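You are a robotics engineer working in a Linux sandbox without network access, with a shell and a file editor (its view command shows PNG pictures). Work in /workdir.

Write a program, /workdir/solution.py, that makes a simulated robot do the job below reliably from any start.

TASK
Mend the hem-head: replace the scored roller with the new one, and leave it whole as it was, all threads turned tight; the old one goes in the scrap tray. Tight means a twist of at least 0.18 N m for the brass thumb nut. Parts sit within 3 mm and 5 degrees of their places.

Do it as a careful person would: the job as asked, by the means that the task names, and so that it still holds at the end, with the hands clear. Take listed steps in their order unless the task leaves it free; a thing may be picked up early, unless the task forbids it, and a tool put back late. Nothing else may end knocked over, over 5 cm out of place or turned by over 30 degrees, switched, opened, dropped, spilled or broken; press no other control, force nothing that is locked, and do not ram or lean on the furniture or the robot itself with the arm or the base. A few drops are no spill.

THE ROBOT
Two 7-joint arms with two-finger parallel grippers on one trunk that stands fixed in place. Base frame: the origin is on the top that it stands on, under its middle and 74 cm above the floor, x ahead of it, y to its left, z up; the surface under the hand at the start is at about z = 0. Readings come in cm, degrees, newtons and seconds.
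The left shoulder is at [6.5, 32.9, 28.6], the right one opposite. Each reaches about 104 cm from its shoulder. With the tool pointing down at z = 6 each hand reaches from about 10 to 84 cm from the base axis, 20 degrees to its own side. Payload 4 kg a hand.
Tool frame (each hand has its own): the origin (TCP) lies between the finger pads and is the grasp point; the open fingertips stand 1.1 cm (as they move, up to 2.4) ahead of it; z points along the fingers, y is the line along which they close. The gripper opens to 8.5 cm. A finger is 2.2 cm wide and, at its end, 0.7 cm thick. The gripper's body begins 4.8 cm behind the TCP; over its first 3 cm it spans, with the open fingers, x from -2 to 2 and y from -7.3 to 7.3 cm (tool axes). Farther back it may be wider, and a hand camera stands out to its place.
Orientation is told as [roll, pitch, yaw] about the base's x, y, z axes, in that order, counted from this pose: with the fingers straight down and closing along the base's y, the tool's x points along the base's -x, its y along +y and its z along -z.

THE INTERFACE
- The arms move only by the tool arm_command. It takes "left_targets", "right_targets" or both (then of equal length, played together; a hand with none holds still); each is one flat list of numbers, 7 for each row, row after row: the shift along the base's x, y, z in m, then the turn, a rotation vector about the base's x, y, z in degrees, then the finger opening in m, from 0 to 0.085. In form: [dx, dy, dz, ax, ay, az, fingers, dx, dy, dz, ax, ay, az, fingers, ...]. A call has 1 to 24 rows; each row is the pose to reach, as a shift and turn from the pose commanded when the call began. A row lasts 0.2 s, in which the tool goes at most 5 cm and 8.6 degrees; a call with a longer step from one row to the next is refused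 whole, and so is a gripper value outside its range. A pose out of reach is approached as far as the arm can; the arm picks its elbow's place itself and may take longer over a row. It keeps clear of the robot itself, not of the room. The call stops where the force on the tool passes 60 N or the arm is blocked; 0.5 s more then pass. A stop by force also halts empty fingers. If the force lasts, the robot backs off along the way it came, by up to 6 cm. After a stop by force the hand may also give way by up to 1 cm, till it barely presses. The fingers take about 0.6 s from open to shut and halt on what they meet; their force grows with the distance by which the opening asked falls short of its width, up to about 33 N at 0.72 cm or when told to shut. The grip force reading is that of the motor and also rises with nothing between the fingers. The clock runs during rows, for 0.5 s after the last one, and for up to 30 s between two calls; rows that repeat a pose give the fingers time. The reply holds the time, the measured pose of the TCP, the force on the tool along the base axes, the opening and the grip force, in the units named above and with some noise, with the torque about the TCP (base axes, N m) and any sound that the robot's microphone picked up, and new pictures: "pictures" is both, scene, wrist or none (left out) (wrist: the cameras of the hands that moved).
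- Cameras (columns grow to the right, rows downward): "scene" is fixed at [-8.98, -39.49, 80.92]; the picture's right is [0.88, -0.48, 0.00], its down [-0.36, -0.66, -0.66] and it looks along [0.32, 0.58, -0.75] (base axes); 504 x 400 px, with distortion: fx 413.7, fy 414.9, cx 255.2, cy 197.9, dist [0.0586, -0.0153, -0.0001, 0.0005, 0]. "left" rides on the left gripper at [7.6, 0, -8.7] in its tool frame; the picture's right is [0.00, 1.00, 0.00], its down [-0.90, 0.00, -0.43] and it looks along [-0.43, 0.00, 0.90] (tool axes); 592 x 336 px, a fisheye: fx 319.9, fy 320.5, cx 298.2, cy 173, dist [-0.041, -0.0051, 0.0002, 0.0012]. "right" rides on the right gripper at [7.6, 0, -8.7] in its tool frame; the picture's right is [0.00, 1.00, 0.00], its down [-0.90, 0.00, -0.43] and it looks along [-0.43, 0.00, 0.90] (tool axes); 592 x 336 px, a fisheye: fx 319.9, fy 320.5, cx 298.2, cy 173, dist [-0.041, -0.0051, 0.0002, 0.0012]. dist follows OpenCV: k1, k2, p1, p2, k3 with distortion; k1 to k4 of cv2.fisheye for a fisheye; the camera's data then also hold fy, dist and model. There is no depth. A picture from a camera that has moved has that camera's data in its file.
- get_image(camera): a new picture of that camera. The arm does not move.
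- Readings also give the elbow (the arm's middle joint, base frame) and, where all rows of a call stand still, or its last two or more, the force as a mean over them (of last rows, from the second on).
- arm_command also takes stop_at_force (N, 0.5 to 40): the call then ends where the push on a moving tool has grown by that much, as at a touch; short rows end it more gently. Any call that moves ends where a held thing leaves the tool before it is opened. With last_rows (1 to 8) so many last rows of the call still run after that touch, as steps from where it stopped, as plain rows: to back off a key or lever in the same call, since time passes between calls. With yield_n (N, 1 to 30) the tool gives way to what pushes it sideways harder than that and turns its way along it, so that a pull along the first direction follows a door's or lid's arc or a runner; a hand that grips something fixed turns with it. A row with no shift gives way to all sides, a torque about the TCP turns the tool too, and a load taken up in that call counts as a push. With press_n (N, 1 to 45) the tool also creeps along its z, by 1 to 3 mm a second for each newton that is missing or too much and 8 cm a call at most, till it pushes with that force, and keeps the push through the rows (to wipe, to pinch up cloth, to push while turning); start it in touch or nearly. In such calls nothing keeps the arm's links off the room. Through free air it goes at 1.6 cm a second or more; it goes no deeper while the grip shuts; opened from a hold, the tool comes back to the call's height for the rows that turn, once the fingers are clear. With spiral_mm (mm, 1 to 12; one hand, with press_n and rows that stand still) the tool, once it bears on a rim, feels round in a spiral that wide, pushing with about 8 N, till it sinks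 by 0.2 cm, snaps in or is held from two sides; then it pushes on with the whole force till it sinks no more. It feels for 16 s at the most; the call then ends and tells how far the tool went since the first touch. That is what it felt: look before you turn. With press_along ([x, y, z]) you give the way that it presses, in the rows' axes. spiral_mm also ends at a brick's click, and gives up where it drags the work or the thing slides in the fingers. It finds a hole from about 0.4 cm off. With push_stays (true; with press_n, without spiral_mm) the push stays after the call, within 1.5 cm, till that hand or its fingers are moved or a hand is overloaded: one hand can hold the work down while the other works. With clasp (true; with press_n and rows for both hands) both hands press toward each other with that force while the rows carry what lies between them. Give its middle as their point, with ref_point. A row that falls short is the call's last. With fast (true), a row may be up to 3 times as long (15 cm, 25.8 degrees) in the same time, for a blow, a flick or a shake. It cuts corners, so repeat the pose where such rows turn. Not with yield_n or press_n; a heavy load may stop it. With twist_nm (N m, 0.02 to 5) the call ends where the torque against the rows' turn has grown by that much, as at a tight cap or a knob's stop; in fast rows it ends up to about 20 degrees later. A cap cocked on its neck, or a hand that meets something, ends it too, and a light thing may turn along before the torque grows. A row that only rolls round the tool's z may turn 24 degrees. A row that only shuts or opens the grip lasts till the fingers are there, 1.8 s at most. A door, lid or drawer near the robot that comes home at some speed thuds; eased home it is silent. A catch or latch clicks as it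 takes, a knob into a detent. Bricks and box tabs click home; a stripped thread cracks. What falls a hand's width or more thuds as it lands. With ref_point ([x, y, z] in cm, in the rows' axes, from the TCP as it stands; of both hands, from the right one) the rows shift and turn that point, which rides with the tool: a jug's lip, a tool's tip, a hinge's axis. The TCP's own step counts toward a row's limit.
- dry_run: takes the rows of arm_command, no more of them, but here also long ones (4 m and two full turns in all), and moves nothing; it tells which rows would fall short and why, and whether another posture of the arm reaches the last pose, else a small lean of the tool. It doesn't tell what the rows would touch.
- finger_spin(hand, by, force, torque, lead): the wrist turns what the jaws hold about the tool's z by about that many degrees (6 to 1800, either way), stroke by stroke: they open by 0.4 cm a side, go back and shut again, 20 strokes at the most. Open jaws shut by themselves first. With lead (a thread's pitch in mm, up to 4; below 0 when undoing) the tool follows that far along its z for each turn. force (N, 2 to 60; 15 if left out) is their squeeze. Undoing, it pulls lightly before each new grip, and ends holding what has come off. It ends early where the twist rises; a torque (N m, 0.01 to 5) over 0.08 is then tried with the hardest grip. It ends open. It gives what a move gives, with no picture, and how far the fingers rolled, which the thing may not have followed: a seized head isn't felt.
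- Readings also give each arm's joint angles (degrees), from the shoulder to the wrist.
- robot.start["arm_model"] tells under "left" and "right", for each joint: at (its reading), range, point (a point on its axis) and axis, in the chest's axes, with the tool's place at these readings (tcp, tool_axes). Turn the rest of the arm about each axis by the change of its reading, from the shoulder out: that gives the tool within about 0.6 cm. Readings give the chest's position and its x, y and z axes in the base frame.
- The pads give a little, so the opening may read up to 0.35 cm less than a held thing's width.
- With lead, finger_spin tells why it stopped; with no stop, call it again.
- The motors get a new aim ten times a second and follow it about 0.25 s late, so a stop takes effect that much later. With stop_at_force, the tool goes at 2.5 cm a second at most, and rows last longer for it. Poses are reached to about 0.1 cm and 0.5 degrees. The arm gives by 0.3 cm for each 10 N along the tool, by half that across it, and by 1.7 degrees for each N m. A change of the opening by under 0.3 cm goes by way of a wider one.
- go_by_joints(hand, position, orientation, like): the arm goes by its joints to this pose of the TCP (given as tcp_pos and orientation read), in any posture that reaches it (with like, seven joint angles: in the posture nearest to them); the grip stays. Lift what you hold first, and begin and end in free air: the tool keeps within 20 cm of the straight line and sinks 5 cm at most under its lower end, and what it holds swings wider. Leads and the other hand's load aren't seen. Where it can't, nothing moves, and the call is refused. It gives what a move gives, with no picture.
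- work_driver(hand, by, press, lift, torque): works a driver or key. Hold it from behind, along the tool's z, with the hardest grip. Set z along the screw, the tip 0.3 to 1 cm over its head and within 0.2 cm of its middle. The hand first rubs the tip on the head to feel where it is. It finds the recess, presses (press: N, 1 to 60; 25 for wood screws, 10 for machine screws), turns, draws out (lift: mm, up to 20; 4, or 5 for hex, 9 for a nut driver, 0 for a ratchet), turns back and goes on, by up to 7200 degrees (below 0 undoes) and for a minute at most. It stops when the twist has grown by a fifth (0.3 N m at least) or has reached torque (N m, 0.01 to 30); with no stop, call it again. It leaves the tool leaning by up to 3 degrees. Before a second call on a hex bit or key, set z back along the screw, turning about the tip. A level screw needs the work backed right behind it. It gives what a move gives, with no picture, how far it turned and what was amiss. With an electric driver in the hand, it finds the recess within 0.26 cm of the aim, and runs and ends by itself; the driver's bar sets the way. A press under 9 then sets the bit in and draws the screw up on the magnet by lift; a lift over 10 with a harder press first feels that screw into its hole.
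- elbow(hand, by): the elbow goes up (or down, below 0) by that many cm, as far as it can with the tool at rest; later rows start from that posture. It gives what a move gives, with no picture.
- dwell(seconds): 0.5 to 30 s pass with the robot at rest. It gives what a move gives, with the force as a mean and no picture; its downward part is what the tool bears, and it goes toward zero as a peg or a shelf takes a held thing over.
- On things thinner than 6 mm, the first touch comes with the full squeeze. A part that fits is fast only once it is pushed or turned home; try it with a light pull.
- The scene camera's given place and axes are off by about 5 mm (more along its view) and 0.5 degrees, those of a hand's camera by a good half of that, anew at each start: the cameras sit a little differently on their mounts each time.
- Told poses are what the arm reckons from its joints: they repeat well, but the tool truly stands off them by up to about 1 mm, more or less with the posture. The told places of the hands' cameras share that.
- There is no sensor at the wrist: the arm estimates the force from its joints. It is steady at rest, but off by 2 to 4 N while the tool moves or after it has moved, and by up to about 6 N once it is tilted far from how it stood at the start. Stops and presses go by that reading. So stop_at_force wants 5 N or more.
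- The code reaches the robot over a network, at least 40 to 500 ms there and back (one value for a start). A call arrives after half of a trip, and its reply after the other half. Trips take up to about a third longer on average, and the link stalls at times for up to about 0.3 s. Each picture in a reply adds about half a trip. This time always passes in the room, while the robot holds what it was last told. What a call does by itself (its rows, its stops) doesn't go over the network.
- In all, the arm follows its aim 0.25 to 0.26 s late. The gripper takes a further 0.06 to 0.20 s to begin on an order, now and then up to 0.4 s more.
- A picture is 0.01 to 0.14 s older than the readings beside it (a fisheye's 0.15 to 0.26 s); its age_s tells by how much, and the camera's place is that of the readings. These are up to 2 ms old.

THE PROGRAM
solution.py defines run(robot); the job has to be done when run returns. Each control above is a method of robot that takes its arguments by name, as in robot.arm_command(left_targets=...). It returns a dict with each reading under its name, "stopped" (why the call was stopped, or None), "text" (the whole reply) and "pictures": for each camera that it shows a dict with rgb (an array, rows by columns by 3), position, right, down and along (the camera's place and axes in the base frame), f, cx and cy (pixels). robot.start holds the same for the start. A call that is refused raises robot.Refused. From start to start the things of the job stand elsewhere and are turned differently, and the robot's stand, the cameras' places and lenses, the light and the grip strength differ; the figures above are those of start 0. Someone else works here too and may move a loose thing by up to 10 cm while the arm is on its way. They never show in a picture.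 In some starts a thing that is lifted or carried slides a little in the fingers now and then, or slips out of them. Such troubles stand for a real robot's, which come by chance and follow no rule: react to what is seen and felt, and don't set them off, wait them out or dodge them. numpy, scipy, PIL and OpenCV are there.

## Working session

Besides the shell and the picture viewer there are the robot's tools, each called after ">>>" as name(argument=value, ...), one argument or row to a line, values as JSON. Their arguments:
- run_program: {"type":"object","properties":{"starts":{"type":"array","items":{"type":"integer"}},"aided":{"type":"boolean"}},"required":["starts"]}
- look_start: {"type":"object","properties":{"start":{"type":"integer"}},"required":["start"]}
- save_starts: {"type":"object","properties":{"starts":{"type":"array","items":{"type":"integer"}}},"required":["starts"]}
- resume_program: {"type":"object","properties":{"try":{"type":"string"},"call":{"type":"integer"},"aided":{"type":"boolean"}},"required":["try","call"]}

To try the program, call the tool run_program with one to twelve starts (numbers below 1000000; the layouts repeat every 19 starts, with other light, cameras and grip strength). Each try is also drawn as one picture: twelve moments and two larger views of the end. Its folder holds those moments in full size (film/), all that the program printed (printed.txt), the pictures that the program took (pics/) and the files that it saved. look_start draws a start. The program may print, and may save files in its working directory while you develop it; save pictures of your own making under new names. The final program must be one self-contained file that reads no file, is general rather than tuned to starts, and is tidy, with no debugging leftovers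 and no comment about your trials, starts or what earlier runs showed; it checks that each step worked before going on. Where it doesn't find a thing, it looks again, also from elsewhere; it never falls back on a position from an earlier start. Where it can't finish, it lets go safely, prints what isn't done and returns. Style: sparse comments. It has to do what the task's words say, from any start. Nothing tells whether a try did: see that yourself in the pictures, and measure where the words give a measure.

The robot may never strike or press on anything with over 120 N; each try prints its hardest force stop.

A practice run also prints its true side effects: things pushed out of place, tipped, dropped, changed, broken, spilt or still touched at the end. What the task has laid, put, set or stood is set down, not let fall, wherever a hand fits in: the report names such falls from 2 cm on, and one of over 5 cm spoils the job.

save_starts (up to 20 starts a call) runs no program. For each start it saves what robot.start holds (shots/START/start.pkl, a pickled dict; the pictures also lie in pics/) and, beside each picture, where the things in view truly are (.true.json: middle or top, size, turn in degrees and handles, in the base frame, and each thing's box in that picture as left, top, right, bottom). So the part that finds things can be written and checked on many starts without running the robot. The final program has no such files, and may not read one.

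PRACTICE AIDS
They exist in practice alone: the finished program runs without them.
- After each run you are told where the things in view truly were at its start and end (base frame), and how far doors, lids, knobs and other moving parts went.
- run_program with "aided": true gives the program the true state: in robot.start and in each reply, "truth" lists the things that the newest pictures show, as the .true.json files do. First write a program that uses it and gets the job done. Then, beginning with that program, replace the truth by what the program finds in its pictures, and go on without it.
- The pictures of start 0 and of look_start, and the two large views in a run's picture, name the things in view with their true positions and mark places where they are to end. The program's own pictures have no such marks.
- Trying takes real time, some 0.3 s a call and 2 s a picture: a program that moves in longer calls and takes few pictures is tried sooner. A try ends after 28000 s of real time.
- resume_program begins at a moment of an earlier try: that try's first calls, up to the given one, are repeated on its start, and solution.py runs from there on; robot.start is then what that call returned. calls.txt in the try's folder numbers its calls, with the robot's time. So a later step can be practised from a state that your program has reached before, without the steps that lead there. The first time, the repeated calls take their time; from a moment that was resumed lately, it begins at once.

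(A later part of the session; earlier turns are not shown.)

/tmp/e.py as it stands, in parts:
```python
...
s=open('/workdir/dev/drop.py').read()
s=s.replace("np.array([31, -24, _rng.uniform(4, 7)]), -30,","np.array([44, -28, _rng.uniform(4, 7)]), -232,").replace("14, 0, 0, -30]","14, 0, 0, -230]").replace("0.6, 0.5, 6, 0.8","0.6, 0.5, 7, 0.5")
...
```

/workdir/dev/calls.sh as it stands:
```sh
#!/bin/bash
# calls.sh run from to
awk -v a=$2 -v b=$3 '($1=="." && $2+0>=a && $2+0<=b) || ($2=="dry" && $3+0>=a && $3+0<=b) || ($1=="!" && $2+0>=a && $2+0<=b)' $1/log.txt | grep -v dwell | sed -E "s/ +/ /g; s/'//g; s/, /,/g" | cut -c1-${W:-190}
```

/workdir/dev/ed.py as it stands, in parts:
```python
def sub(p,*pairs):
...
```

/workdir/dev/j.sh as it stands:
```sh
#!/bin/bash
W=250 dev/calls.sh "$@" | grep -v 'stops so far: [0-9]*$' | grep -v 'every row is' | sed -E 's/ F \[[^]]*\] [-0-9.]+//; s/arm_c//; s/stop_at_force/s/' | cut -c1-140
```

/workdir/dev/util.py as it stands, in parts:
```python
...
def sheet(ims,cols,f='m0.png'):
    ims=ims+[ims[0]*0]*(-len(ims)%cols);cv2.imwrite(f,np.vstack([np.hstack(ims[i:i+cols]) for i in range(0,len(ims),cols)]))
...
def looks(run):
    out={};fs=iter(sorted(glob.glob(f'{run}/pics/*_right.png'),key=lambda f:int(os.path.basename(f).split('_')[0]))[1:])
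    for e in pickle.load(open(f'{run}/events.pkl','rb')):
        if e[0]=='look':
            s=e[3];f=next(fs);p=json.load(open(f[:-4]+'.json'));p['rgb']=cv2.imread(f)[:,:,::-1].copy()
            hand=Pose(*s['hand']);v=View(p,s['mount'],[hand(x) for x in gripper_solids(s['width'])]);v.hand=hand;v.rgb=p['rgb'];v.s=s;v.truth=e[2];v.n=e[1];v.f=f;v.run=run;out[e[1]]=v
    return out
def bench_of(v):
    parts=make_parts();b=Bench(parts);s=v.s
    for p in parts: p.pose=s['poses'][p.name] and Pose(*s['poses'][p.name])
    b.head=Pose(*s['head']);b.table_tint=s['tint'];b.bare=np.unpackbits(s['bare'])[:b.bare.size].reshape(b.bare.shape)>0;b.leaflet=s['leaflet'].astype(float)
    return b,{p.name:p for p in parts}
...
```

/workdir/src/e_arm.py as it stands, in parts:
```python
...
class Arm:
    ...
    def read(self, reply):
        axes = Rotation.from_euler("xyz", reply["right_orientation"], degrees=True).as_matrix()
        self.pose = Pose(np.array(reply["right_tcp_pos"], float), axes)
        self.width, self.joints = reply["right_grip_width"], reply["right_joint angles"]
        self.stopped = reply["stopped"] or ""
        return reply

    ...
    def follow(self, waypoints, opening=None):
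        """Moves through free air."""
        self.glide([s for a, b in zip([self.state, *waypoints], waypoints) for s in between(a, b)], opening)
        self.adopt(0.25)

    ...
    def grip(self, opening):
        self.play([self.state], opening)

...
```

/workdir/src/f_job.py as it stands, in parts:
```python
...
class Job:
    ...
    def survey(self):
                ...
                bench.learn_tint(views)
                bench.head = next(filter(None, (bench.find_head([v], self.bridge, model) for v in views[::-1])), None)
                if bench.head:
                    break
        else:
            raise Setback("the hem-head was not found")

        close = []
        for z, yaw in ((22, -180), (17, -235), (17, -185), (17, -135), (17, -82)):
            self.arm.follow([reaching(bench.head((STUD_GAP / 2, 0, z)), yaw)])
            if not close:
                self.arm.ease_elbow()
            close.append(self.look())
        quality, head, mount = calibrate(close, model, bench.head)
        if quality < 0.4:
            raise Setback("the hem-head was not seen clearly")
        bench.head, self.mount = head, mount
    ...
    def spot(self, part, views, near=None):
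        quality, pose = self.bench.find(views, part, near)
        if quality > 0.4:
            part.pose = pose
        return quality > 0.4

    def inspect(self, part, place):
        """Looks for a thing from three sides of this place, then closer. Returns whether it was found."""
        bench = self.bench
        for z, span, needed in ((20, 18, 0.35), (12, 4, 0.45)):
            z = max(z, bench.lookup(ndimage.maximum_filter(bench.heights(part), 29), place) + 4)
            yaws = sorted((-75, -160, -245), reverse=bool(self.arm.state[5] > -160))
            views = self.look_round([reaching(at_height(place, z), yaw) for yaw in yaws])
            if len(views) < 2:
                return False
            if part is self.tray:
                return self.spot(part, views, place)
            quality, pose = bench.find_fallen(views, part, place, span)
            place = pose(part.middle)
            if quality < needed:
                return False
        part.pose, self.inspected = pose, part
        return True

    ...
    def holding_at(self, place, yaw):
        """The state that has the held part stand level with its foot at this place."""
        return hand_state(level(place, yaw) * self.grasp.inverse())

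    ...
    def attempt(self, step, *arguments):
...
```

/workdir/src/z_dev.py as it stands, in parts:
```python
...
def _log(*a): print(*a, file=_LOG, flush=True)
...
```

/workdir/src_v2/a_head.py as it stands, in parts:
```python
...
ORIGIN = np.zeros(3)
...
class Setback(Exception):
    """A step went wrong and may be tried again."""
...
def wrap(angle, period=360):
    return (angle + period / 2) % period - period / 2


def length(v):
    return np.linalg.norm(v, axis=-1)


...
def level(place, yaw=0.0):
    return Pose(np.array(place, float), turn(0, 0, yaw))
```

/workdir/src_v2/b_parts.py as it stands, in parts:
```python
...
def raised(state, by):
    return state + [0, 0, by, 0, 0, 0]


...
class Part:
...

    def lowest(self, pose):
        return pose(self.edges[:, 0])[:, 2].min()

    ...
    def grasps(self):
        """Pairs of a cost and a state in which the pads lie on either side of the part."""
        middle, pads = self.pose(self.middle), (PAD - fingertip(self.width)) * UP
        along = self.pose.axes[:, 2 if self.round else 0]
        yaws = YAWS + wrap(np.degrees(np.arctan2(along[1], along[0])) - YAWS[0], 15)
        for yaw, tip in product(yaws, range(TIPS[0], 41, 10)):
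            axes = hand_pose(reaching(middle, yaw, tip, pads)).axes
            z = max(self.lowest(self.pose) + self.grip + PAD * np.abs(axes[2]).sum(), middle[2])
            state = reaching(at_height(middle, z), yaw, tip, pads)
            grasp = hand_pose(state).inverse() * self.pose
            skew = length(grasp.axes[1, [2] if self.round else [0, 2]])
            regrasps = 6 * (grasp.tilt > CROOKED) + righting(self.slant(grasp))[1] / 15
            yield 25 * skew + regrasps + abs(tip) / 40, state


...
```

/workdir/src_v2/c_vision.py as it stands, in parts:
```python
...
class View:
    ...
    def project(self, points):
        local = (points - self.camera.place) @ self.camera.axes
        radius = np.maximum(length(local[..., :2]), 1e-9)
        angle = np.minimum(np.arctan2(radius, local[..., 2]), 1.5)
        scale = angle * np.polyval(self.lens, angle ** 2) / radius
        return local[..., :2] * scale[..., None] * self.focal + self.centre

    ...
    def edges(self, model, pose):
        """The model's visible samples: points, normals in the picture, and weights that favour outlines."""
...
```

```bash
cd /workdir && dev/j.sh runs/021_start21 464 474 | cut -c1-170; echo; dev/j.sh runs/021_start20 322 327;echo;  dev/j.sh runs/021_start20 352 355;  python3 dev/rep.py 'runs/01[0-9]*' 2>/dev/null | grep -B1 "left the tool" | cut -c1-120 | head -30
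```

```text
 . 464  821.5 [24.04,-3.8,2.83] [0.1,-40.2,155.4] w 2.97 33.9 j [29,49,-1,112,-40,52,-20] 
 . 466  828.0 [33.7,-13.43,6.67] [10.1,54.6,139.5] w 2.91 33.8 j [102,61,45,113,12,47,-121] 
 . 467  830.2 [35.61,-15.33,7.82] [-0.5,73.0,129.4] w 1.93 2.7 j [104,71,42,110,23,54,-141] 
 . 468 elbow {by: 20} 831.9 [35.61,-15.29,7.8] [-0.5,72.9,129.5] w 0.0 24.7 j [87,64,17,110,44,67,-164] 
 . 471  833.9 [35.58,-15.28,7.8] [-0.4,72.9,129.5] w 0.0 24.6 j [87,64,17,110,44,67,-163] STOP
 ! 471 stopped in row 1 (right hand): the held thing left the tool; the commanded pose is now the measured one
 . 472  834.9 [35.59,-15.31,7.8] [-0.4,72.9,129.5] w 0.0 24.8 j [87,64,17,110,44,67,-163] 
 . 473  835.9 [35.59,-15.3,7.79] [-0.4,72.9,129.5] w 1.48 0.1 j [87,64,17,110,44,67,-163] 
 . 474  841.2 [35.62,-15.28,19.99] [-0.1,0.2,114.9] w 8.48 0.0 j [20,13,-13,113,4,54,-100] 

 . 324  538.6 [26.52,3.53,2.71] [0.0,-0.1,-150.1] w 2.93 32.1 j [66,39,8,112,-10,30,-21] 
 . 325  541.1 [18.82,15.94,16.6] [0.2,-0.1,-150.2] w 0.0 25.7 j [82,34,11,87,-7,60,-40] STOP
 ! 325 heard: thud | stopped in row 8 (right hand): the held thing left the tool; the commanded pose is now the measured one
 . 326  542.3 [18.83,15.92,16.58] [0.2,-0.1,-150.2] w 1.48 0.0 j [82,34,11,87,-7,60,-40] 
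 . 327  546.0 [18.78,15.92,19.97] [0.4,0.1,-75.2] w 8.51 0.0 j [69,32,-10,84,6,64,24] 

 . 352  597.0 [21.74,-3.52,2.88] [0.1,-39.9,135.9] w 2.96 31.9 j [13,48,-20,127,-51,30,-23] 
 . 354  600.6 [26.37,-6.66,7.62] [2.1,-17.2,134.4] w 0.0 25.6 j [36,29,-1,125,-29,34,-56] STOP
 ! 354 stopped in row 8 (right hand): the held thing left the tool; the commanded pose is now the measured one
 . 355  601.8 [26.32,-6.69,7.6] [2.1,-17.6,134.5] w 1.48 0.0 j [35,29,-2,125,-30,34,-56] 
```

>>> run_program(
  starts=[22,23,24,25,26,27,28,29,30,31,32,33],
  aided=true,
)

```text
start 22: the program ran to its end; ended at 962 s after 469 calls; force stops 0; side effects: none; picture: runs/022_start22/film.png
truly, at the start (base frame, cm): new roller middle [29.6, -2.9, 1.0], turned -148.0 degrees; bevelled pre-hem roller middle [19.0, 16.0, 9.0], turned -90.0 degrees; blue bearing bridge middle [19.0, 19.6, 10.6], turned -90.0 degrees; brass thumb nut middle [19.0, 16.0, 12.1], turned -90.0 degrees; brass thumb nut middle [19.0, 23.2, 12.1], turned -90.0 degrees; scored roller middle [19.0, 16.0, 5.9], turned -90.0 degrees; scrap tray top [11.0, -16.0, 0.4], turned -90.0 degrees; leaflet middle [51.6, 9.9, 13.3], turned -91.0 degrees
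truly, at the end (base frame, cm): new roller middle [19.0, 16.0, 5.9], turned -148.0 degrees; bevelled pre-hem roller middle [19.0, 16.0, 9.0], turned -95.0 degrees; blue bearing bridge middle [19.1, 19.6, 10.6], turned -90.0 degrees; brass thumb nut middle [19.0, 16.0, 12.1], turned -132.0 degrees; brass thumb nut middle [19.0, 23.2, 12.1], turned -133.0 degrees; scored roller middle [10.9, -16.0, 1.4], turned -79.0 degrees; scrap tray top [11.0, -16.0, 0.4], turned -90.0 degrees; leaflet middle [51.6, 9.9, 13.3], turned -91.0 degrees; scrap tray middle [11.0, -16.0, 1.4], turned -90.0 degrees
calls 469 t 962.3 cpu 12

start 23: the program ran to its end; ended at 884 s after 473 calls; force stops 0; side effects: none; picture: runs/022_start23/film.png
truly, at the start (base frame, cm): new roller middle [5.8, 14.2, 1.0], turned 132.0 degrees; bevelled pre-hem roller middle [19.0, 26.0, 9.0], turned -90.0 degrees; blue bearing bridge middle [19.0, 29.6, 10.6], turned -90.0 degrees; brass thumb nut middle [19.0, 26.0, 12.1], turned -90.0 degrees; brass thumb nut middle [19.0, 33.2, 12.1], turned -90.0 degrees; scored roller middle [19.0, 26.0, 5.9], turned -90.0 degrees; scrap tray top [17.0, -0.3, 0.4], turned 58.0 degrees; leaflet middle [44.1, 31.3, 13.3], turned -85.0 degrees; scrap tray middle [17.0, -0.3, 1.4], turned 58.0 degrees
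truly, at the end (base frame, cm): new roller middle [19.0, 26.0, 5.9], turned 132.0 degrees; bevelled pre-hem roller middle [19.0, 26.0, 9.0], turned -80.0 degrees; blue bearing bridge middle [18.9, 29.6, 10.6], turned -90.0 degrees; brass thumb nut middle [19.0, 26.0, 12.1], turned -117.0 degrees; brass thumb nut middle [19.0, 33.2, 12.1], turned -132.0 degrees; scored roller middle [17.2, -0.4, 1.4], turned -125.0 degrees; scrap tray top [17.0, -0.3, 0.4], turned 58.0 degrees; scrap tray middle [17.0, -0.3, 1.4], turned 58.0 degrees
Trying again: a pose is out of reach.
calls 473 t 884.0 cpu 12

start 24: the program ran to its end; ended at 859 s after 476 calls; force stops 0; side effects: none; picture: runs/022_start24/film.png
truly, at the start (base frame, cm): new roller middle [10.7, -1.6, 1.0], turned -69.0 degrees; bevelled pre-hem roller middle [19.0, 16.0, 9.0], turned -90.0 degrees; blue bearing bridge middle [19.0, 19.6, 10.6], turned -90.0 degrees; brass thumb nut middle [19.0, 16.0, 12.1], turned -90.0 degrees; brass thumb nut middle [19.0, 23.2, 12.1], turned -90.0 degrees; scored roller middle [19.0, 16.0, 5.9], turned -90.0 degrees; scrap tray top [11.0, -16.0, 0.4], turned -90.0 degrees; leaflet middle [50.6, 11.0, 13.3], turned -87.0 degrees
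truly, at the end (base frame, cm): new roller middle [19.0, 16.0, 5.9], turned -23.0 degrees; bevelled pre-hem roller middle [19.0, 16.0, 9.0], turned -95.0 degrees; blue bearing bridge middle [19.0, 19.6, 10.6], turned -90.0 degrees; brass thumb nut middle [19.0, 16.0, 12.1], turned -132.0 degrees; brass thumb nut middle [19.0, 23.2, 12.1], turned -133.0 degrees; scored roller middle [10.9, -16.1, 1.4], turned -160.0 degrees; scrap tray top [11.0, -16.0, 0.4], turned -90.0 degrees; leaflet middle [50.6, 11.0, 13.3], turned -87.0 degrees; scrap tray middle [11.0, -16.0, 1.4], turned -90.0 degrees
calls 476 t 859.1 cpu 12

start 25: the program ran to its end; ended at 1264 s after 574 calls; force stops 0; side effects: none; picture: runs/022_start25/film.png
truly, at the start (base frame, cm): new roller middle [28.2, 1.8, 1.0], turned -43.0 degrees; bevelled pre-hem roller middle [19.0, 16.0, 9.0], turned -90.0 degrees; blue bearing bridge middle [19.0, 19.6, 10.6], turned -90.0 degrees; brass thumb nut middle [19.0, 16.0, 12.1], turned -90.0 degrees; brass thumb nut middle [19.0, 23.2, 12.1], turned -90.0 degrees; scored roller middle [19.0, 16.0, 5.9], turned -90.0 degrees; scrap tray top [11.0, -16.0, 0.4], turned -90.0 degrees; leaflet middle [44.3, 6.4, 13.3], turned -87.0 degrees
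truly, at the end (base frame, cm): new roller middle [19.0, 16.0, 5.9], turned 167.0 degrees; bevelled pre-hem roller middle [19.0, 16.0, 9.0], turned -95.0 degrees; blue bearing bridge middle [19.0, 19.6, 10.6], turned 90.0 degrees; brass thumb nut middle [19.0, 16.0, 12.1], turned 145.0 degrees; brass thumb nut middle [19.0, 23.2, 12.1], turned 143.0 degrees; scored roller middle [10.8, -15.9, 1.4], turned -80.0 degrees; scrap tray top [11.0, -16.0, 0.4], turned -90.0 degrees; leaflet middle [44.3, 6.4, 13.3], turned -87.0 degrees; scrap tray middle [11.0, -16.0, 1.4], turned -90.0 degrees
Trying again: the part left the fingers.
Trying again: the part left the fingers.
Trying again: the part left the fingers.
calls 574 t 1263.8 cpu 51

start 26: the program ran to its end; ended at 882 s after 496 calls; force stops 0; side effects: none; picture: runs/022_start26/film.png
truly, at the start (base frame, cm): new roller middle [26.1, -3.0, 1.0], turned -168.0 degrees; bevelled pre-hem roller middle [19.0, 16.0, 9.0], turned -90.0 degrees; blue bearing bridge middle [19.0, 19.6, 10.6], turned -90.0 degrees; brass thumb nut middle [19.0, 16.0, 12.1], turned -90.0 degrees; brass thumb nut middle [19.0, 23.2, 12.1], turned -90.0 degrees; scored roller middle [19.0, 16.0, 5.9], turned -90.0 degrees; scrap tray top [11.0, -16.0, 0.4], turned -90.0 degrees; leaflet middle [45.7, 15.0, 13.3], turned -94.0 degrees
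truly, at the end (base frame, cm): new roller middle [19.0, 16.0, 5.9], turned 180.0 degrees; bevelled pre-hem roller middle [19.0, 16.0, 9.0], turned -110.0 degrees; blue bearing bridge middle [19.0, 19.6, 10.6], turned -90.0 degrees; brass thumb nut middle [19.0, 16.0, 12.1], turned 113.0 degrees; brass thumb nut middle [19.0, 23.2, 12.1], turned -137.0 degrees; scored roller middle [10.9, -16.0, 1.4], turned -155.0 degrees; scrap tray top [11.0, -16.0, 0.4], turned -90.0 degrees; leaflet middle [45.7, 15.0, 13.3], turned -94.0 degrees; scrap tray middle [11.0, -16.0, 1.4], turned -90.0 degrees
Trying again: the part left the fingers.
calls 496 t 882.0 cpu 25

start 27: the program ran to its end; ended at 1024 s after 482 calls; force stops 0; side effects: none; picture: runs/022_start27/film.png
truly, at the start (base frame, cm): new roller middle [26.5, 2.3, 1.0], turned 51.0 degrees; bronze spacer middle [19.0, 16.0, 7.5], turned -90.0 degrees; bevelled pre-hem roller middle [19.0, 16.0, 9.0], turned -90.0 degrees; blue bearing bridge middle [19.0, 19.6, 10.6], turned -90.0 degrees; brass thumb nut middle [19.0, 16.0, 12.1], turned -90.0 degrees; brass thumb nut middle [19.0, 23.2, 12.1], turned -90.0 degrees; scored roller middle [19.0, 16.0, 5.9], turned -90.0 degrees; scrap tray top [11.0, -16.0, 0.4], turned -90.0 degrees; leaflet middle [45.9, 17.8, 13.3], turned -100.0 degrees; scrap tray middle [11.0, -16.0, 1.4], turned -90.0 degrees
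truly, at the end (base frame, cm): new roller middle [19.0, 16.0, 5.9], turned -99.0 degrees; bronze spacer middle [19.0, 16.0, 7.5], turned -79.0 degrees; bevelled pre-hem roller middle [19.0, 16.0, 9.0], turned -95.0 degrees; blue bearing bridge middle [19.1, 19.6, 10.6], turned -90.0 degrees; brass thumb nut middle [19.0, 16.0, 12.1], turned -133.0 degrees; brass thumb nut middle [19.0, 23.2, 12.1], turned -132.0 degrees; scored roller middle [10.9, -16.1, 1.4], turned -156.0 degrees; scrap tray top [11.0, -16.0, 0.4], turned -90.0 degrees; scrap tray middle [11.0, -16.0, 1.4], turned -90.0 degrees; leaflet middle [45.9, 17.8, 13.3], turned -100.0 degrees
calls 482 t 1023.9 cpu 13

start 28: the program ran to its end; ended at 881 s after 473 calls; force stops 0; side effects: none; picture: runs/022_start28/film.png
truly, at the start (base frame, cm): new roller middle [19.1, 1.3, 1.0], turned 78.0 degrees; bevelled pre-hem roller middle [19.0, 16.0, 9.0], turned -90.0 degrees; blue bearing bridge middle [19.0, 19.6, 10.6], turned -90.0 degrees; brass thumb nut middle [19.0, 16.0, 12.1], turned -90.0 degrees; brass thumb nut middle [19.0, 23.2, 12.1], turned -90.0 degrees; scored roller middle [19.0, 16.0, 5.9], turned -90.0 degrees; scrap tray top [11.0, -16.0, 0.4], turned -90.0 degrees; leaflet middle [42.3, 25.7, 13.3], turned -96.0 degrees; scrap tray middle [11.0, -16.0, 1.4], turned -90.0 degrees
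truly, at the end (base frame, cm): new roller middle [19.0, 16.0, 5.9], turned 78.0 degrees; bevelled pre-hem roller middle [19.0, 16.0, 9.0], turned -96.0 degrees; blue bearing bridge middle [19.0, 19.6, 10.6], turned -90.0 degrees; brass thumb nut middle [19.0, 16.0, 12.1], turned -144.0 degrees; brass thumb nut middle [19.0, 23.2, 12.1], turned -149.0 degrees; scored roller middle [10.9, -16.2, 1.4], turned -156.0 degrees; scrap tray top [11.0, -16.0, 0.4], turned -90.0 degrees; scrap tray middle [11.0, -16.0, 1.4], turned -90.0 degrees; leaflet middle [42.3, 25.7, 13.3], turned -96.0 degrees
calls 473 t 881.4 cpu 13

start 29: the program ran to its end; ended at 1057 s after 478 calls; force stops 0; side effects: none; picture: runs/022_start29/film.png
truly, at the start (base frame, cm): new roller middle [31.2, 19.8, 1.0], turned -107.0 degrees; bevelled pre-hem roller middle [19.0, 16.0, 9.0], turned -90.0 degrees; blue bearing bridge middle [19.0, 19.6, 10.6], turned -90.0 degrees; brass thumb nut middle [19.0, 16.0, 12.1], turned -90.0 degrees; brass thumb nut middle [19.0, 23.2, 12.1], turned -90.0 degrees; scored roller middle [19.0, 16.0, 5.9], turned -90.0 degrees; scrap tray top [11.0, -16.0, 0.4], turned -90.0 degrees; leaflet middle [48.0, 22.7, 13.3], turned -91.0 degrees; scrap tray middle [11.0, -16.0, 1.4], turned -90.0 degrees
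truly, at the end (base frame, cm): new roller middle [19.0, 16.0, 5.9], turned 119.0 degrees; bevelled pre-hem roller middle [19.0, 16.0, 9.0], turned -63.0 degrees; blue bearing bridge middle [19.0, 19.6, 10.6], turned -90.0 degrees; brass thumb nut middle [19.0, 16.0, 12.1], turned -137.0 degrees; brass thumb nut middle [19.0, 23.2, 12.1], turned -134.0 degrees; scored roller middle [10.9, -15.9, 1.4], turned -156.0 degrees; scrap tray top [11.0, -16.0, 0.4], turned -90.0 degrees; scrap tray middle [11.0, -16.0, 1.4], turned -90.0 degrees; leaflet middle [48.0, 22.7, 13.3], turned -91.0 degrees
calls 478 t 1057.2 cpu 13

start 30: the program ran to its end; ended at 987 s after 476 calls; force stops 0; side effects: none; picture: runs/022_start30/film.png
truly, at the start (base frame, cm): new roller middle [28.5, 16.0, 1.0], turned -180.0 degrees; bevelled pre-hem roller middle [19.0, 6.0, 9.0], turned -90.0 degrees; blue bearing bridge middle [19.0, 9.6, 10.6], turned -90.0 degrees; brass thumb nut middle [19.0, 6.0, 12.1], turned -90.0 degrees; brass thumb nut middle [19.0, 13.2, 12.1], turned -90.0 degrees; scored roller middle [19.0, 6.0, 5.9], turned -90.0 degrees; scrap tray top [21.3, -15.7, 0.4], turned -7.0 degrees; leaflet middle [46.5, 11.5, 13.3], turned -96.0 degrees; scrap tray middle [21.3, -15.7, 1.4], turned -7.0 degrees
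truly, at the end (base frame, cm): new roller middle [19.0, 6.0, 5.9], turned -179.0 degrees; bevelled pre-hem roller middle [19.0, 6.0, 9.0], turned -98.0 degrees; blue bearing bridge middle [19.0, 9.6, 10.6], turned -90.0 degrees; brass thumb nut middle [19.0, 6.0, 12.1], turned -135.0 degrees; brass thumb nut middle [19.0, 13.2, 12.1], turned -117.0 degrees; scored roller middle [21.2, -15.6, 1.4], turned -5.0 degrees; scrap tray top [21.3, -15.7, 0.4], turned -7.0 degrees; scrap tray middle [21.3, -15.7, 1.4], turned -7.0 degrees; leaflet middle [46.5, 11.5, 13.3], turned -96.0 degrees
calls 476 t 986.8 cpu 12

start 31: the program ran to its end; ended at 996 s after 473 calls; force stops 0; side effects: none; picture: runs/022_start31/film.png
truly, at the start (base frame, cm): new roller middle [15.4, 6.2, 1.0], turned -122.0 degrees; bevelled pre-hem roller middle [19.0, 16.0, 9.0], turned -90.0 degrees; blue bearing bridge middle [19.0, 19.6, 10.6], turned -90.0 degrees; brass thumb nut middle [19.0, 16.0, 12.1], turned -90.0 degrees; brass thumb nut middle [19.0, 23.2, 12.1], turned -90.0 degrees; scored roller middle [19.0, 16.0, 5.9], turned -90.0 degrees; scrap tray top [20.2, -11.7, 0.4], turned -116.0 degrees; leaflet middle [51.6, 16.2, 13.3], turned -89.0 degrees; scrap tray middle [20.2, -11.7, 1.4], turned -116.0 degrees
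truly, at the end (base frame, cm): new roller middle [19.0, 16.0, 5.9], turned -123.0 degrees; bevelled pre-hem roller middle [19.0, 16.0, 9.0], turned -95.0 degrees; blue bearing bridge middle [19.0, 19.6, 10.6], turned -90.0 degrees; brass thumb nut middle [19.0, 16.0, 12.1], turned -132.0 degrees; brass thumb nut middle [19.0, 23.2, 12.1], turned -133.0 degrees; scored roller middle [20.4, -11.8, 1.4], turned -110.0 degrees; scrap tray top [20.2, -11.7, 0.4], turned -116.0 degrees; scrap tray middle [20.2, -11.7, 1.4], turned -116.0 degrees; leaflet middle [51.6, 16.2, 13.3], turned -89.0 degrees
calls 473 t 995.8 cpu 12

start 32: the program ran to its end; ended at 997 s after 468 calls; force stops 0; side effects: none; picture: runs/022_start32/film.png
truly, at the start (base frame, cm): new roller middle [29.9, 17.4, 1.0], turned 58.0 degrees; bronze spacer middle [19.0, 21.0, 7.5], turned -90.0 degrees; bevelled pre-hem roller middle [19.0, 21.0, 9.0], turned -90.0 degrees; blue bearing bridge middle [19.0, 24.6, 10.6], turned -90.0 degrees; brass thumb nut middle [19.0, 21.0, 12.1], turned -90.0 degrees; brass thumb nut middle [19.0, 28.2, 12.1], turned -90.0 degrees; scored roller middle [19.0, 21.0, 5.9], turned -90.0 degrees; scrap tray top [23.2, 1.3, 0.4], turned 143.0 degrees; scrap tray middle [23.2, 1.3, 1.4], turned 143.0 degrees; leaflet middle [48.7, 31.1, 13.3], turned -79.0 degrees
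truly, at the end (base frame, cm): new roller middle [19.0, 21.0, 5.9], turned 58.0 degrees; bronze spacer middle [19.0, 21.0, 7.5], turned -95.0 degrees; bevelled pre-hem roller middle [19.0, 21.0, 9.0], turned -95.0 degrees; blue bearing bridge middle [19.0, 24.6, 10.6], turned -90.0 degrees; brass thumb nut middle [19.0, 21.0, 12.1], turned -104.0 degrees; brass thumb nut middle [19.0, 28.2, 12.1], turned -134.0 degrees; scored roller middle [23.4, 1.4, 1.4], turned -95.0 degrees; scrap tray top [23.2, 1.3, 0.4], turned 143.0 degrees; scrap tray middle [23.2, 1.3, 1.4], turned 143.0 degrees
calls 468 t 996.5 cpu 12

start 33: the program ran to its end; ended at 943 s after 473 calls; force stops 0; side effects: none; picture: runs/022_start33/film.png
truly, at the start (base frame, cm): new roller middle [6.4, 18.7, 1.0], turned -22.0 degrees; bevelled pre-hem roller middle [19.0, 16.0, 9.0], turned -90.0 degrees; blue bearing bridge middle [19.0, 19.6, 10.6], turned -90.0 degrees; brass thumb nut middle [19.0, 16.0, 12.1], turned -90.0 degrees; brass thumb nut middle [19.0, 23.2, 12.1], turned -90.0 degrees; scored roller middle [19.0, 16.0, 5.9], turned -90.0 degrees; scrap tray top [21.2, -11.6, 0.4], turned 153.0 degrees; leaflet middle [43.4, 22.4, 13.3], turned -90.0 degrees; scrap tray middle [21.2, -11.6, 1.4], turned 153.0 degrees
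truly, at the end (base frame, cm): new roller middle [19.0, 16.0, 5.9], turned -22.0 degrees; bevelled pre-hem roller middle [19.0, 16.0, 9.0], turned -95.0 degrees; blue bearing bridge middle [19.0, 19.6, 10.6], turned -90.0 degrees; brass thumb nut middle [19.0, 16.0, 12.1], turned -118.0 degrees; brass thumb nut middle [19.0, 23.2, 12.1], turned -130.0 degrees; scored roller middle [21.2, -11.5, 1.4], turned -20.0 degrees; scrap tray top [21.2, -11.6, 0.4], turned 153.0 degrees; scrap tray middle [21.2, -11.6, 1.4], turned 153.0 degrees; leaflet middle [43.4, 22.4, 13.3], turned -90.0 degrees
calls 473 t 943.0 cpu 12
```

```bash
cd /workdir; MAX=14 python3 dev/rep.py 'runs/022*' | cut -c1-170
```

```text
## runs/022_start22
## runs/022_start23
  lay_aside post n | ! 33 right hand out of reach: row 5 (row 5: the arm would meet the other arm; short by 0.4 cm and 8.0 degrees)
  lay_aside shaft  | regard 157 0.71 [-0.28 -0.01 -2.51] [0. 3.1 0. ] err [ 0.12 -0.04 0.26] true [14.1, 13.0, 6.9] tilt 0 yaw -153.0
  lay_aside shaft  | lower gap 0.27
## runs/022_start24
## runs/022_start25
  lay_aside bridge | ! 168 stopped in row 10 (right hand): the held thing left the tool
  search bridge | fallen 178 bridge 0.87 [22.99 6.55 0.6 ] T 0 err [-0.01 0.05 0. ] true [23.0, 6.5, 0.6] tilt 180 yaw -5.0
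  refit new roller | choose [28.26 1.75 2.88 0. 0. 0. ] (array([1.8]), array([4.5]))
  refit new roller | choose [28.22 1.67 2.88 0. 0. 0. ] (array([1.41]), array([5.]))
  refit bridge | choose [ 26.29 -20.25 2.62 -1.06 1.69 -143.69] (array([6.5]), array([2.5]))
  refit bridge | choose [ 26.33 -20.15 2.62 -1.07 1.69 -143.89] (array([6.5]), array([2.5]))
  refit shaft nut | ! 358 stopped in row 8 (right hand): the held thing left the tool
  search shaft nut | fallen 369 shaft nut 0.52 [19.35 -3.34 1.3 ] T 46 err [-0.05 -0.04 0.1 ] true [19.4, -3.3, 1.2] tilt 46 yaw 178.0
  refit shaft nut | confirm 385 0.35 [19.14 -2.77 0.68] [44.9 -1.1 13. ] err [-0.13 -0.09 0.11] true [19.4, -3.3, 1.2] tilt 46 yaw 178.0
  lay_aside shaft  | choose [ 33.83 -34.04 2.55 -39.39 -6.95 -80. ] (array([7.21]), array([2.5]))
  lay_aside shaft  | confirm 397 0.59 [ 34.03 -35.16 0. ] [ 0. 0. -80.] err [ 0.03 -0.26 0. ] true [34.0, -34.9, 0.9] tilt 0 yaw 170.0
  refit post nut | ! 482 stopped in row 7 (right hand): the held thing left the tool
  search post nut | fallen 494 post nut 0.76 [17.75 3.85 0.9 ] T 0 err [-0.05 -0.05 0. ] true [17.8, 3.9, 0.9] tilt 0 yaw 166.0
## runs/022_start26
  search shaft nut | fallen 161 shaft nut 0.86 [21.35 0.78 0.96] T 24 err [-0.05 -0.02 -0.24] true [21.4, 0.8, 1.2] tilt 28 yaw 47.0
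  lay_aside shaft  | choose [ 21.81 0.67 2.87 7.15 18.68 -200.94] (array([1.12]), array([2.5]))
  lay_aside shaft  | confirm 177 0.69 [21.07 0.96 0.37] [ 8.1 27.1 -2.6] err [ 0.07 0.01 -0.04] true [21.4, 0.8, 1.2] tilt 28 yaw 47.0
  lay_aside shaft  | choose [ 25.33 4.05 2.61 7.48 -2.72 -110. ] (array([2.12]), array([5.83]))
## runs/022_start27
  refit new roller | choose [ 26.52 2.29 2.88 0. 0. -45. ] (array([1.]), array([2.5]))
  refit new roller | choose [26.48 2.25 2.88 0. 0. 0. ] (array([2.12]), array([4.5]))
## runs/022_start28
## runs/022_start29
  refit new roller | choose [ 30.86 19.8 3.16 0. -30. -180. ] (array([2.69]), array([2.5]))
  refit new roller | find 244 new roller 0.48 [31.09 19.77 0. ] [0. 0. 0.] err [-0.11 -0.03 0. ] true [31.2, 19.8, 1.0] tilt 0 yaw -107.0
  refit new roller | choose [ 31.09 19.77 2.88 0. 0. -15. ] (array([1.12]), array([1.58]))
## runs/022_start30
## runs/022_start31
## runs/022_start32
## runs/022_start33
```

```bash
cd /workdir && dev/j.sh runs/022_start23 27 37; grep -n "confirm" runs/022_start25/log.txt | sed -n 5,7p | cut -c1-150;  grep -n "confirm" runs/022_start24/log.txt | sed -n 5,6p | cut -c1-150; cat dev/util.py
```

```text
 . 27  38.6 [19.13,29.74,16.98] [0.1,-0.1,-135.1] w 8.53 0.2 j [79,52,4,49,-3,78,-32] 
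 . 30  41.9 [19.03,29.77,17.07] [-0.1,0.1,-82.0] w 8.53 0.1 j [75,53,-8,49,6,78,17] 
 . 33  47.2 [18.98,30.89,16.66] [-0.2,0.0,-104.0] w 4.52 0.0 j [77,55,-4,45,3,80,-4] 
 ! 33 right hand out of reach,approached as far as the arm can: row 5 (row 5: the arm would meet the other arm; short by 0.4 cm and 8.0 degr
 . 34  48.6 [19.07,29.73,16.67] [-0.1,0.0,-81.8] w 4.52 0.1 j [75,53,-8,50,6,78,17] 
 . 35  49.6 [19.06,29.74,16.69] [-0.1,0.0,-82.2] w 5.98 0.1 j [75,53,-8,50,6,78,16] 
 . 36  52.6 [18.99,33.3,16.76] [0.0,0.0,-150.3] w 4.52 0.0 j [80,59,5,35,-4,86,-48] 
 . 37  {s: 8} 54.5 [19.0,33.28,13.94] [0.1,-0.1,-150.2] w 4.52 0.1 j [80,60,5,38,-4,82,-48] 
164:  confirm 164 0.77 [18.92 19.57 10.  ] [ 0.  -0.  89.7] err [-0.08 -0.03  0.  ] true [19.0, 19.6, 10.6] tilt 0 yaw -90.0
194:  confirm 192 0.85 [22.92  6.48  0.05] [  3.8   0.3 174.5] err [-0.08  0.02  0.05] true [23.0, 6.5, 0.6] tilt 180 yaw -5.0
209:  confirm 206 0.9 [ 25.48 -14.07   0.  ] [   0.     0.  -140.3] err [-0.02 -0.07 -0.  ] true [25.5, -14.0, 0.6] tilt 180 yaw 40.0
164:  confirm 165 0.75 [19.03 19.57 10.  ] [ 0.   0.  89.7] err [ 0.03 -0.03  0.  ] true [19.0, 19.6, 10.6] tilt 0 yaw -90.0
180:  confirm 180 0.93 [29.1  -2.49  0.  ] [   0.     0.  -155.2] err [-0.    0.01 -0.  ] true [29.1, -2.5, 0.6] tilt 0 yaw -155.0
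import json,glob,os,sys,pickle
for _f in sorted(glob.glob('/workdir/src/[a-y]_*.py')): exec(compile(open(_f).read(),_f,'exec'))
CAMAX=np.array([[0,1,0],[.9026,0,.4305],[.4305,0,-.9026]]).T
def load(f,mount=np.zeros(6),opening=8.5):
    p=json.load(open(f[:-4]+'.json'));p['rgb']=cv2.imread(f)[:,:,::-1].copy()
    told=Pose(np.array(p['position']),np.column_stack([p[k] for k in('right','down','along')]))
    hand=told*Pose(np.array([-7.6,0,8.7]),CAMAX).inverse();v=View(p,mount,[hand(s) for s in gripper_solids(opening)]);v.hand=hand;v.rgb=p['rgb'];v.f=f;return v
def crop(v,model,pose,txt='',S=300):
    pts,n,w=v.edges(model,pose);px=v.project(pose(pts));al=v.project(pose(model[:,0]))
    c=(al.max(0)+al.min(0))/2;h=max((al.max(0)-al.min(0)).max()*.7,20);k=S/2/h
    M=np.array([[k,0,S/2-k*c[0]],[0,k,S/2-k*c[1]]]);i=cv2.warpAffine(v.rgb[:,:,::-1],M,(S,S),flags=cv2.INTER_CUBIC)
    for q in px@M[:,:2].T+M[:,2]: cv2.circle(i,tuple(np.round(q).astype(int)),1,(0,255,0),-1)
    i=i[::-1,::-1].copy()
    for j,t in enumerate(txt.split('\n')): cv2.putText(i,t,(3,12+13*j),0,.42,(255,255,0),1)
    return i
def sheet(ims,cols,f='m0.png'):
    ims=ims+[ims[0]*0]*(-len(ims)%cols);cv2.imwrite(f,np.vstack([np.hstack(ims[i:i+cols]) for i in range(0,len(ims),cols)]))
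np.set_printoptions(precision=3,suppress=True,linewidth=170)
def solve(obs,x0,sig,reaches=(12,8,5,3,2,2)):
    x=x0.copy()
    for reach in reaches:
        ms=[]
        for v,m,p in obs(x):
            mt=v.match(m,p,reach);idx=[np.argmin(length(m[:,0]-q)) for q in mt[0]];ms.append((idx,mt))
        def err(x): return np.concatenate([(x-x0)/sig]+[v.residuals((m[i,0],*mt[1:]),p,reach/3) for (v,m,p),(i,mt) in zip(obs(x),ms)])
        x=least_squares(err,x,method='lm',xtol=1e-5,ftol=1e-5).x
    return x
def looks(run):
    out={};fs=iter(sorted(glob.glob(f'{run}/pics/*_right.png'),key=lambda f:int(os.path.basename(f).split('_')[0]))[1:])
    for e in pickle.load(open(f'{run}/events.pkl','rb')):
        if e[0]=='look':
            s=e[3];f=next(fs);p=json.load(open(f[:-4]+'.json'));p['rgb']=cv2.imread(f)[:,:,::-1].copy()
            hand=Pose(*s['hand']);v=View(p,s['mount'],[hand(x) for x in gripper_solids(s['width'])]);v.hand=hand;v.rgb=p['rgb'];v.s=s;v.truth=e[2];v.n=e[1];v.f=f;v.run=run;out[e[1]]=v
    return out
def bench_of(v):
    parts=make_parts();b=Bench(parts);s=v.s
    for p in parts: p.pose=s['poses'][p.name] and Pose(*s['poses'][p.name])
    b.head=Pose(*s['head']);b.table_tint=s['tint'];b.bare=np.unpackbits(s['bare'])[:b.bare.size].reshape(b.bare.shape)>0;b.leaflet=s['leaflet'].astype(float)
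    return b,{p.name:p for p in parts}
def desc(p): return f"{p.place.round(2)} {Rotation.from_matrix(p.axes).as_euler('xyz', degrees=True).round(1)}"
```

```bash
cd /workdir && cat > /tmp/v1.py <<'E'
exec(open('dev/util.py').read())
ims=[]
for run,ns in(('runs/022_start25',(187,192,206)),('runs/022_start24',(180,))):
    L=looks(run)
    for n in ns:
        v=L[min(L,key=lambda k:abs(k-n))];b,P=bench_of(L[min(L,key=lambda k:abs(k-(192 if n==187 else n)))]);p=P['bridge']
        al=v.project(p.pose(p.edges[:,0]));c=(al.max(0)+al.min(0))/2;h=(al.max(0)-al.min(0)).max()*.6;S=520;k=S/2/h
        M=np.array([[k,0,S/2-k*c[0]],[0,k,S/2-k*c[1]]]);ims.append(cv2.warpAffine(v.rgb[:,:,::-1],M,(S,S),flags=cv2.INTER_CUBIC)[::-1,::-1].copy())
sheet(ims,2)
E
python3 /tmp/v1.py
```

```text
(no output)
```

View /workdir/m0.png

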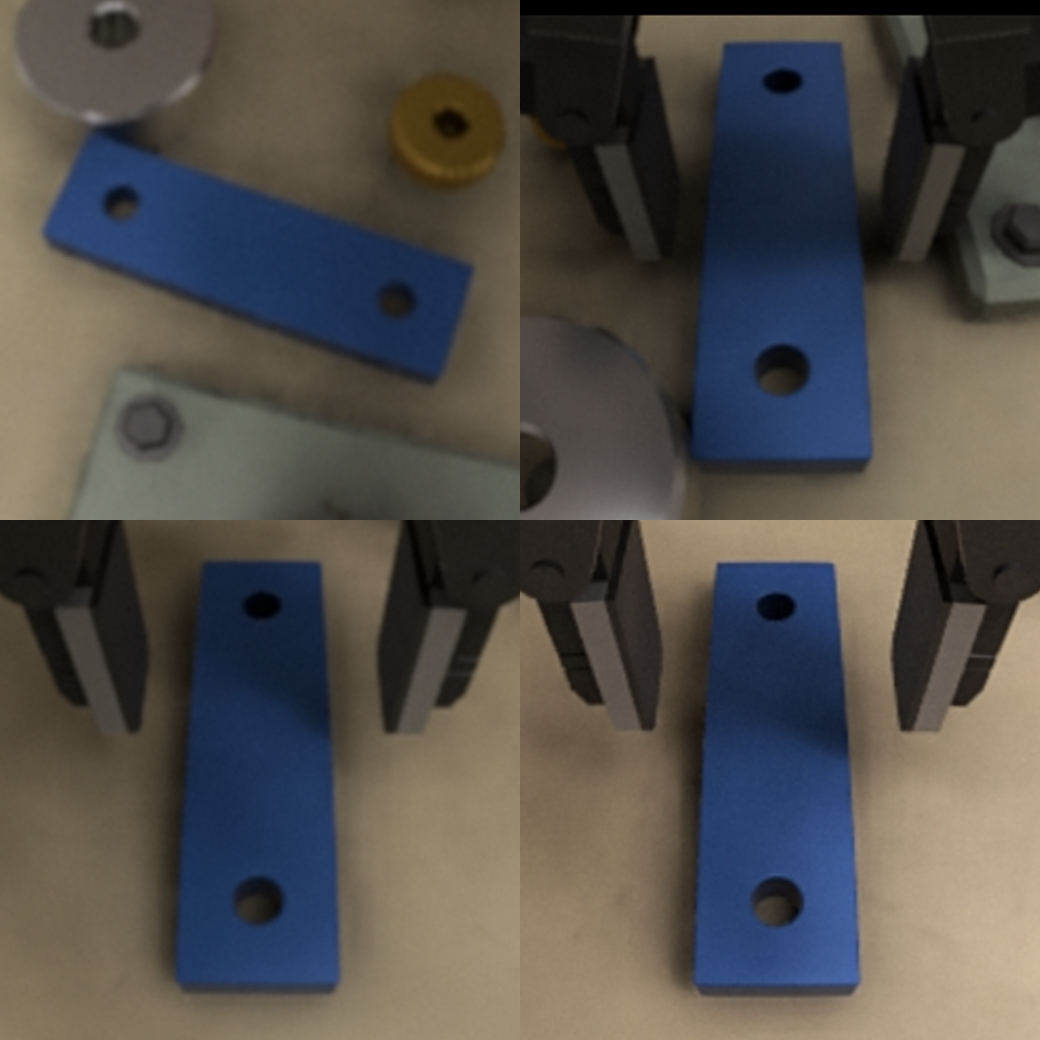

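```bash
cd /workdir && cat > /tmp/e3.py <<'E'
exec(open('/workdir/dev/ed.py').read())
sub('f_job.py',
("(17, -135), (17, -82))","(17, -82), (17, -135))"),
('''        if quality > 0.4:
            part.pose = pose
        return''','''        if quality > 0.4:
            part.seen_at(pose)
        return'''),
("        part.pose, self.inspected = pose, part\n","        part.seen_at(pose)\n        self.inspected = part\n"),
)
sub('b_parts.py',
("    def lowest(self",'''    def seen_at(self, pose):
        """Notes a new pose, taking the ends not to have changed places."""
        swapped = bool(self.pose) and abs(wrap(pose.yaw - self.pose.yaw)) > 90
        self.pose = pose * level(ORIGIN, 180 * swapped)

    def lowest(self'''),
("            yield 25 * skew + regrasps + abs(tip) / 40, state","            swapped = not self.round and abs(grasp.yaw) > 90\n            yield 25 * skew + regrasps + 3 * swapped + abs(tip) / 40, state"),
)
E
python3 /tmp/e3.py && cat > dev/drop2.py <<'E'
# dev only: sets parts down leaning on the plate's edge
_rng = np.random.default_rng(); _drops = {}
_travel = Job.travel
def _drop_travel(s, goal, opening=None):
    p = s.held
    if p and length((goal - s.arm.state)[:2]) > 6 and s.grasp.tilt < 10 and p.name in _WHICH and p.name not in _drops:
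        _drops[p.name] = 1
        off = _rng.uniform(0.4, 0.85) * p.width / 2
        side = _rng.integers(3)
        loc = [(-6.3 - off, _rng.uniform(-3, 3)), (_rng.uniform(-3, 6), 6.3 + off), (_rng.uniform(-3, 6), -6.3 - off)][side]
        yaw = [-180, -90, -90][side] if not p.round else [-180, -100, -100][side]
        st = s.holding_at(s.bench.head((*loc, 1.8)), yaw + _rng.uniform(-4, 4))
        _travel(s, st); _log('== DROP', p.name, st, 'call', _R.n, 't', 0)
        s.arm.grip(min(p.width + 3, 8.5)); s.arm.follow([raised(st, 9)]); s.arm.grip(0)
        raise Setback('dropped by the harness')
    return _travel(s, goal, opening)
Job.travel = _drop_travel
_WHICH = ('bridge', 'bevelled roller', 'spacer', 'scored roller')
def _mend(self):
    self.attempt(self.survey)
    for part in [self.spacer, self.bevel, self.bridge, *self.nuts][::-1]:
        self.attempt(self.lay_aside, part)
    self.attempt(self.scrap, self.scored)
Job.mend = _mend
E
dev/build.sh dev/drop2.py
```

```text
1421 solution.py
```

>>> run_program(
  starts=[2,3,7,11],
  aided=true,
)

```text
start 2: the program ran to its end; ended at 1091 s after 604 calls; force stops 0; side effects: none; picture: runs/023_start2/film.png
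truly, at the start (base frame, cm): new roller middle [24.1, -3.2, 1.0], turned -87.0 degrees; bevelled pre-hem roller middle [19.0, 16.0, 9.0], turned -90.0 degrees; blue bearing bridge middle [19.0, 19.6, 10.6], turned -90.0 degrees; brass thumb nut middle [19.0, 16.0, 12.1], turned -90.0 degrees; brass thumb nut middle [19.0, 23.2, 12.1], turned -90.0 degrees; scored roller middle [19.0, 16.0, 5.9], turned -90.0 degrees; scrap tray top [11.0, -16.0, 0.4], turned -90.0 degrees; leaflet middle [41.7, 25.1, 13.3], turned -104.0 degrees; scrap tray middle [11.0, -16.0, 1.4], turned -90.0 degrees
truly, at the end (base frame, cm): new roller middle [24.1, -3.2, 1.0], turned -87.0 degrees; bronze spacer middle [20.4, 8.6, 0.6], turned -89.0 degrees; bevelled pre-hem roller middle [22.5, -12.0, 0.9], turned 156.0 degrees; blue bearing bridge middle [34.0, -11.5, 0.6], turned -155.0 degrees; brass thumb nut middle [13.9, -4.9, 0.9], turned -73.0 degrees; brass thumb nut middle [16.0, 1.4, 0.9], turned -106.0 degrees; scored roller middle [19.0, 16.0, 5.9], turned -85.0 degrees; scrap tray top [11.0, -16.0, 0.4], turned -90.0 degrees; scrap tray middle [11.0, -16.0, 1.4], turned -90.0 degrees; leaflet middle [41.7, 25.1, 13.3], turned -104.0 degrees
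Trying again: dropped by the harness.
Trying again: the fingers do not get round the bridge.
Trying again: dropped by the harness.
Trying again: the part left the fingers.
Trying again: the part left the fingers.
Trying again: dropped by the harness.
Trying again: the fingers did not close on the spacer.
Trying again: the fingers did not close on the spacer.
Trying again: the fingers did not close on the spacer.
Trying again: the fingers did not close on the spacer.
Trying again: the fingers did not close on the spacer.
Not done: the fingers did not close on the spacer.
calls 604 t 1091.4 cpu 120

start 3: the program ran to its end; ended at 724 s after 364 calls; force stops 0; side effects: none; picture: runs/023_start3/film.png
truly, at the start (base frame, cm): new roller middle [29.6, -2.8, 1.0], turned -148.0 degrees; bevelled pre-hem roller middle [19.0, 16.0, 9.0], turned -90.0 degrees; blue bearing bridge middle [19.0, 19.6, 10.6], turned -90.0 degrees; brass thumb nut middle [19.0, 16.0, 12.1], turned -90.0 degrees; brass thumb nut middle [19.0, 23.2, 12.1], turned -90.0 degrees; scored roller middle [19.0, 16.0, 5.9], turned -90.0 degrees; scrap tray top [11.0, -16.0, 0.4], turned -90.0 degrees; leaflet middle [51.6, 9.9, 13.3], turned -91.0 degrees; scrap tray middle [11.0, -16.0, 1.4], turned -90.0 degrees
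truly, at the end (base frame, cm): new roller middle [29.6, -2.8, 1.0], turned -148.0 degrees; bronze spacer middle [25.5, 4.1, 0.6], turned -11.0 degrees; bevelled pre-hem roller middle [20.6, -5.4, 0.9], turned -65.0 degrees; blue bearing bridge middle [33.6, 20.0, 0.6], turned -140.0 degrees; brass thumb nut middle [31.0, 8.5, 0.9], turned -111.0 degrees; brass thumb nut middle [19.0, 2.1, 0.9], turned -109.0 degrees; scored roller middle [10.9, -16.0, 1.4], turned -112.0 degrees; scrap tray top [11.0, -16.0, 0.4], turned -90.0 degrees; leaflet middle [51.6, 9.9, 13.3], turned -91.0 degrees; scrap tray middle [11.0, -16.0, 1.4], turned -90.0 degrees
Trying again: a pose is out of reach.
Trying again: a pose is out of reach.
Trying again: dropped by the harness.
Trying again: the spacer is not where it should be.
Trying again: dropped by the harness.
calls 364 t 724.0 cpu 22

start 7: the program ran to its end; ended at 692 s after 390 calls; force stops 0; side effects: none; picture: runs/023_start7/film.png
truly, at the start (base frame, cm): new roller middle [26.1, -3.0, 1.0], turned -168.0 degrees; bevelled pre-hem roller middle [19.0, 16.0, 9.0], turned -90.0 degrees; blue bearing bridge middle [19.0, 19.6, 10.6], turned -90.0 degrees; brass thumb nut middle [19.0, 16.0, 12.1], turned -90.0 degrees; brass thumb nut middle [19.0, 23.2, 12.1], turned -90.0 degrees; scored roller middle [19.0, 16.0, 5.9], turned -90.0 degrees; scrap tray top [11.0, -16.0, 0.4], turned -90.0 degrees; leaflet middle [45.7, 15.0, 13.3], turned -94.0 degrees; scrap tray middle [11.0, -16.0, 1.4], turned -90.0 degrees
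truly, at the end (base frame, cm): new roller middle [26.1, -3.0, 1.0], turned -168.0 degrees; bronze spacer middle [22.1, -10.4, 0.6], turned 1.0 degrees; bevelled pre-hem roller middle [15.0, -4.0, 0.9], turned -117.0 degrees; blue bearing bridge middle [26.5, -15.9, 0.6], turned -155.0 degrees; brass thumb nut middle [25.5, 4.5, 0.9], turned -63.0 degrees; brass thumb nut middle [19.0, 2.2, 0.9], turned -125.0 degrees; scored roller middle [10.8, -15.8, 1.4], turned -6.0 degrees; scrap tray top [11.0, -16.0, 0.4], turned -90.0 degrees; leaflet middle [45.7, 15.0, 13.3], turned -94.0 degrees; scrap tray middle [11.0, -16.0, 1.4], turned -90.0 degrees
Trying again: dropped by the harness.
Trying again: the fingers do not get round the bridge.
Trying again: dropped by the harness.
Trying again: dropped by the harness.
Trying again: dropped by the harness.
calls 390 t 692.1 cpu 49

start 11: the program ran to its end; ended at 814 s after 444 calls; force stops 1, the hardest at 60 N; side effects: none; picture: runs/023_start11/film.png
truly, at the start (base frame, cm): new roller middle [28.5, 15.9, 1.0], turned -180.0 degrees; bevelled pre-hem roller middle [19.0, 6.0, 9.0], turned -90.0 degrees; blue bearing bridge middle [19.0, 9.6, 10.6], turned -90.0 degrees; brass thumb nut middle [19.0, 6.0, 12.1], turned -90.0 degrees; brass thumb nut middle [19.0, 13.2, 12.1], turned -90.0 degrees; scored roller middle [19.0, 6.0, 5.9], turned -90.0 degrees; scrap tray top [21.3, -15.7, 0.4], turned -7.0 degrees; leaflet middle [46.5, 11.5, 13.3], turned -96.0 degrees; scrap tray middle [21.3, -15.7, 1.4], turned -7.0 degrees
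truly, at the end (base frame, cm): new roller middle [28.5, 15.9, 1.0], turned -180.0 degrees; bronze spacer middle [40.1, -36.0, 0.6], turned -37.0 degrees; bevelled pre-hem roller middle [32.6, -32.0, 0.9], turned -62.0 degrees; blue bearing bridge middle [43.6, -27.0, 0.6], turned -155.0 degrees; brass thumb nut middle [33.0, -23.0, 0.9], turned -112.0 degrees; brass thumb nut middle [25.5, -5.5, 0.9], turned -83.0 degrees; scored roller middle [21.3, -15.6, 1.4], turned -58.0 degrees; scrap tray top [21.3, -15.7, 0.4], turned -7.0 degrees; scrap tray middle [21.3, -15.7, 1.4], turned -7.0 degrees; leaflet middle [46.5, 11.5, 13.3], turned -96.0 degrees
Trying again: stopped in row 7 (right hand): the force on the tool passed its limit at 60 N (the readings are from after the stop); the commanded pose is now the measured one.
Trying again: dropped by the harness.
Trying again: the fingers do not get round the bevelled roller.
Trying again: dropped by the harness.
Trying again: the fingers do not get round the spacer.
Trying again: dropped by the harness.
calls 444 t 813.6 cpu 57
```

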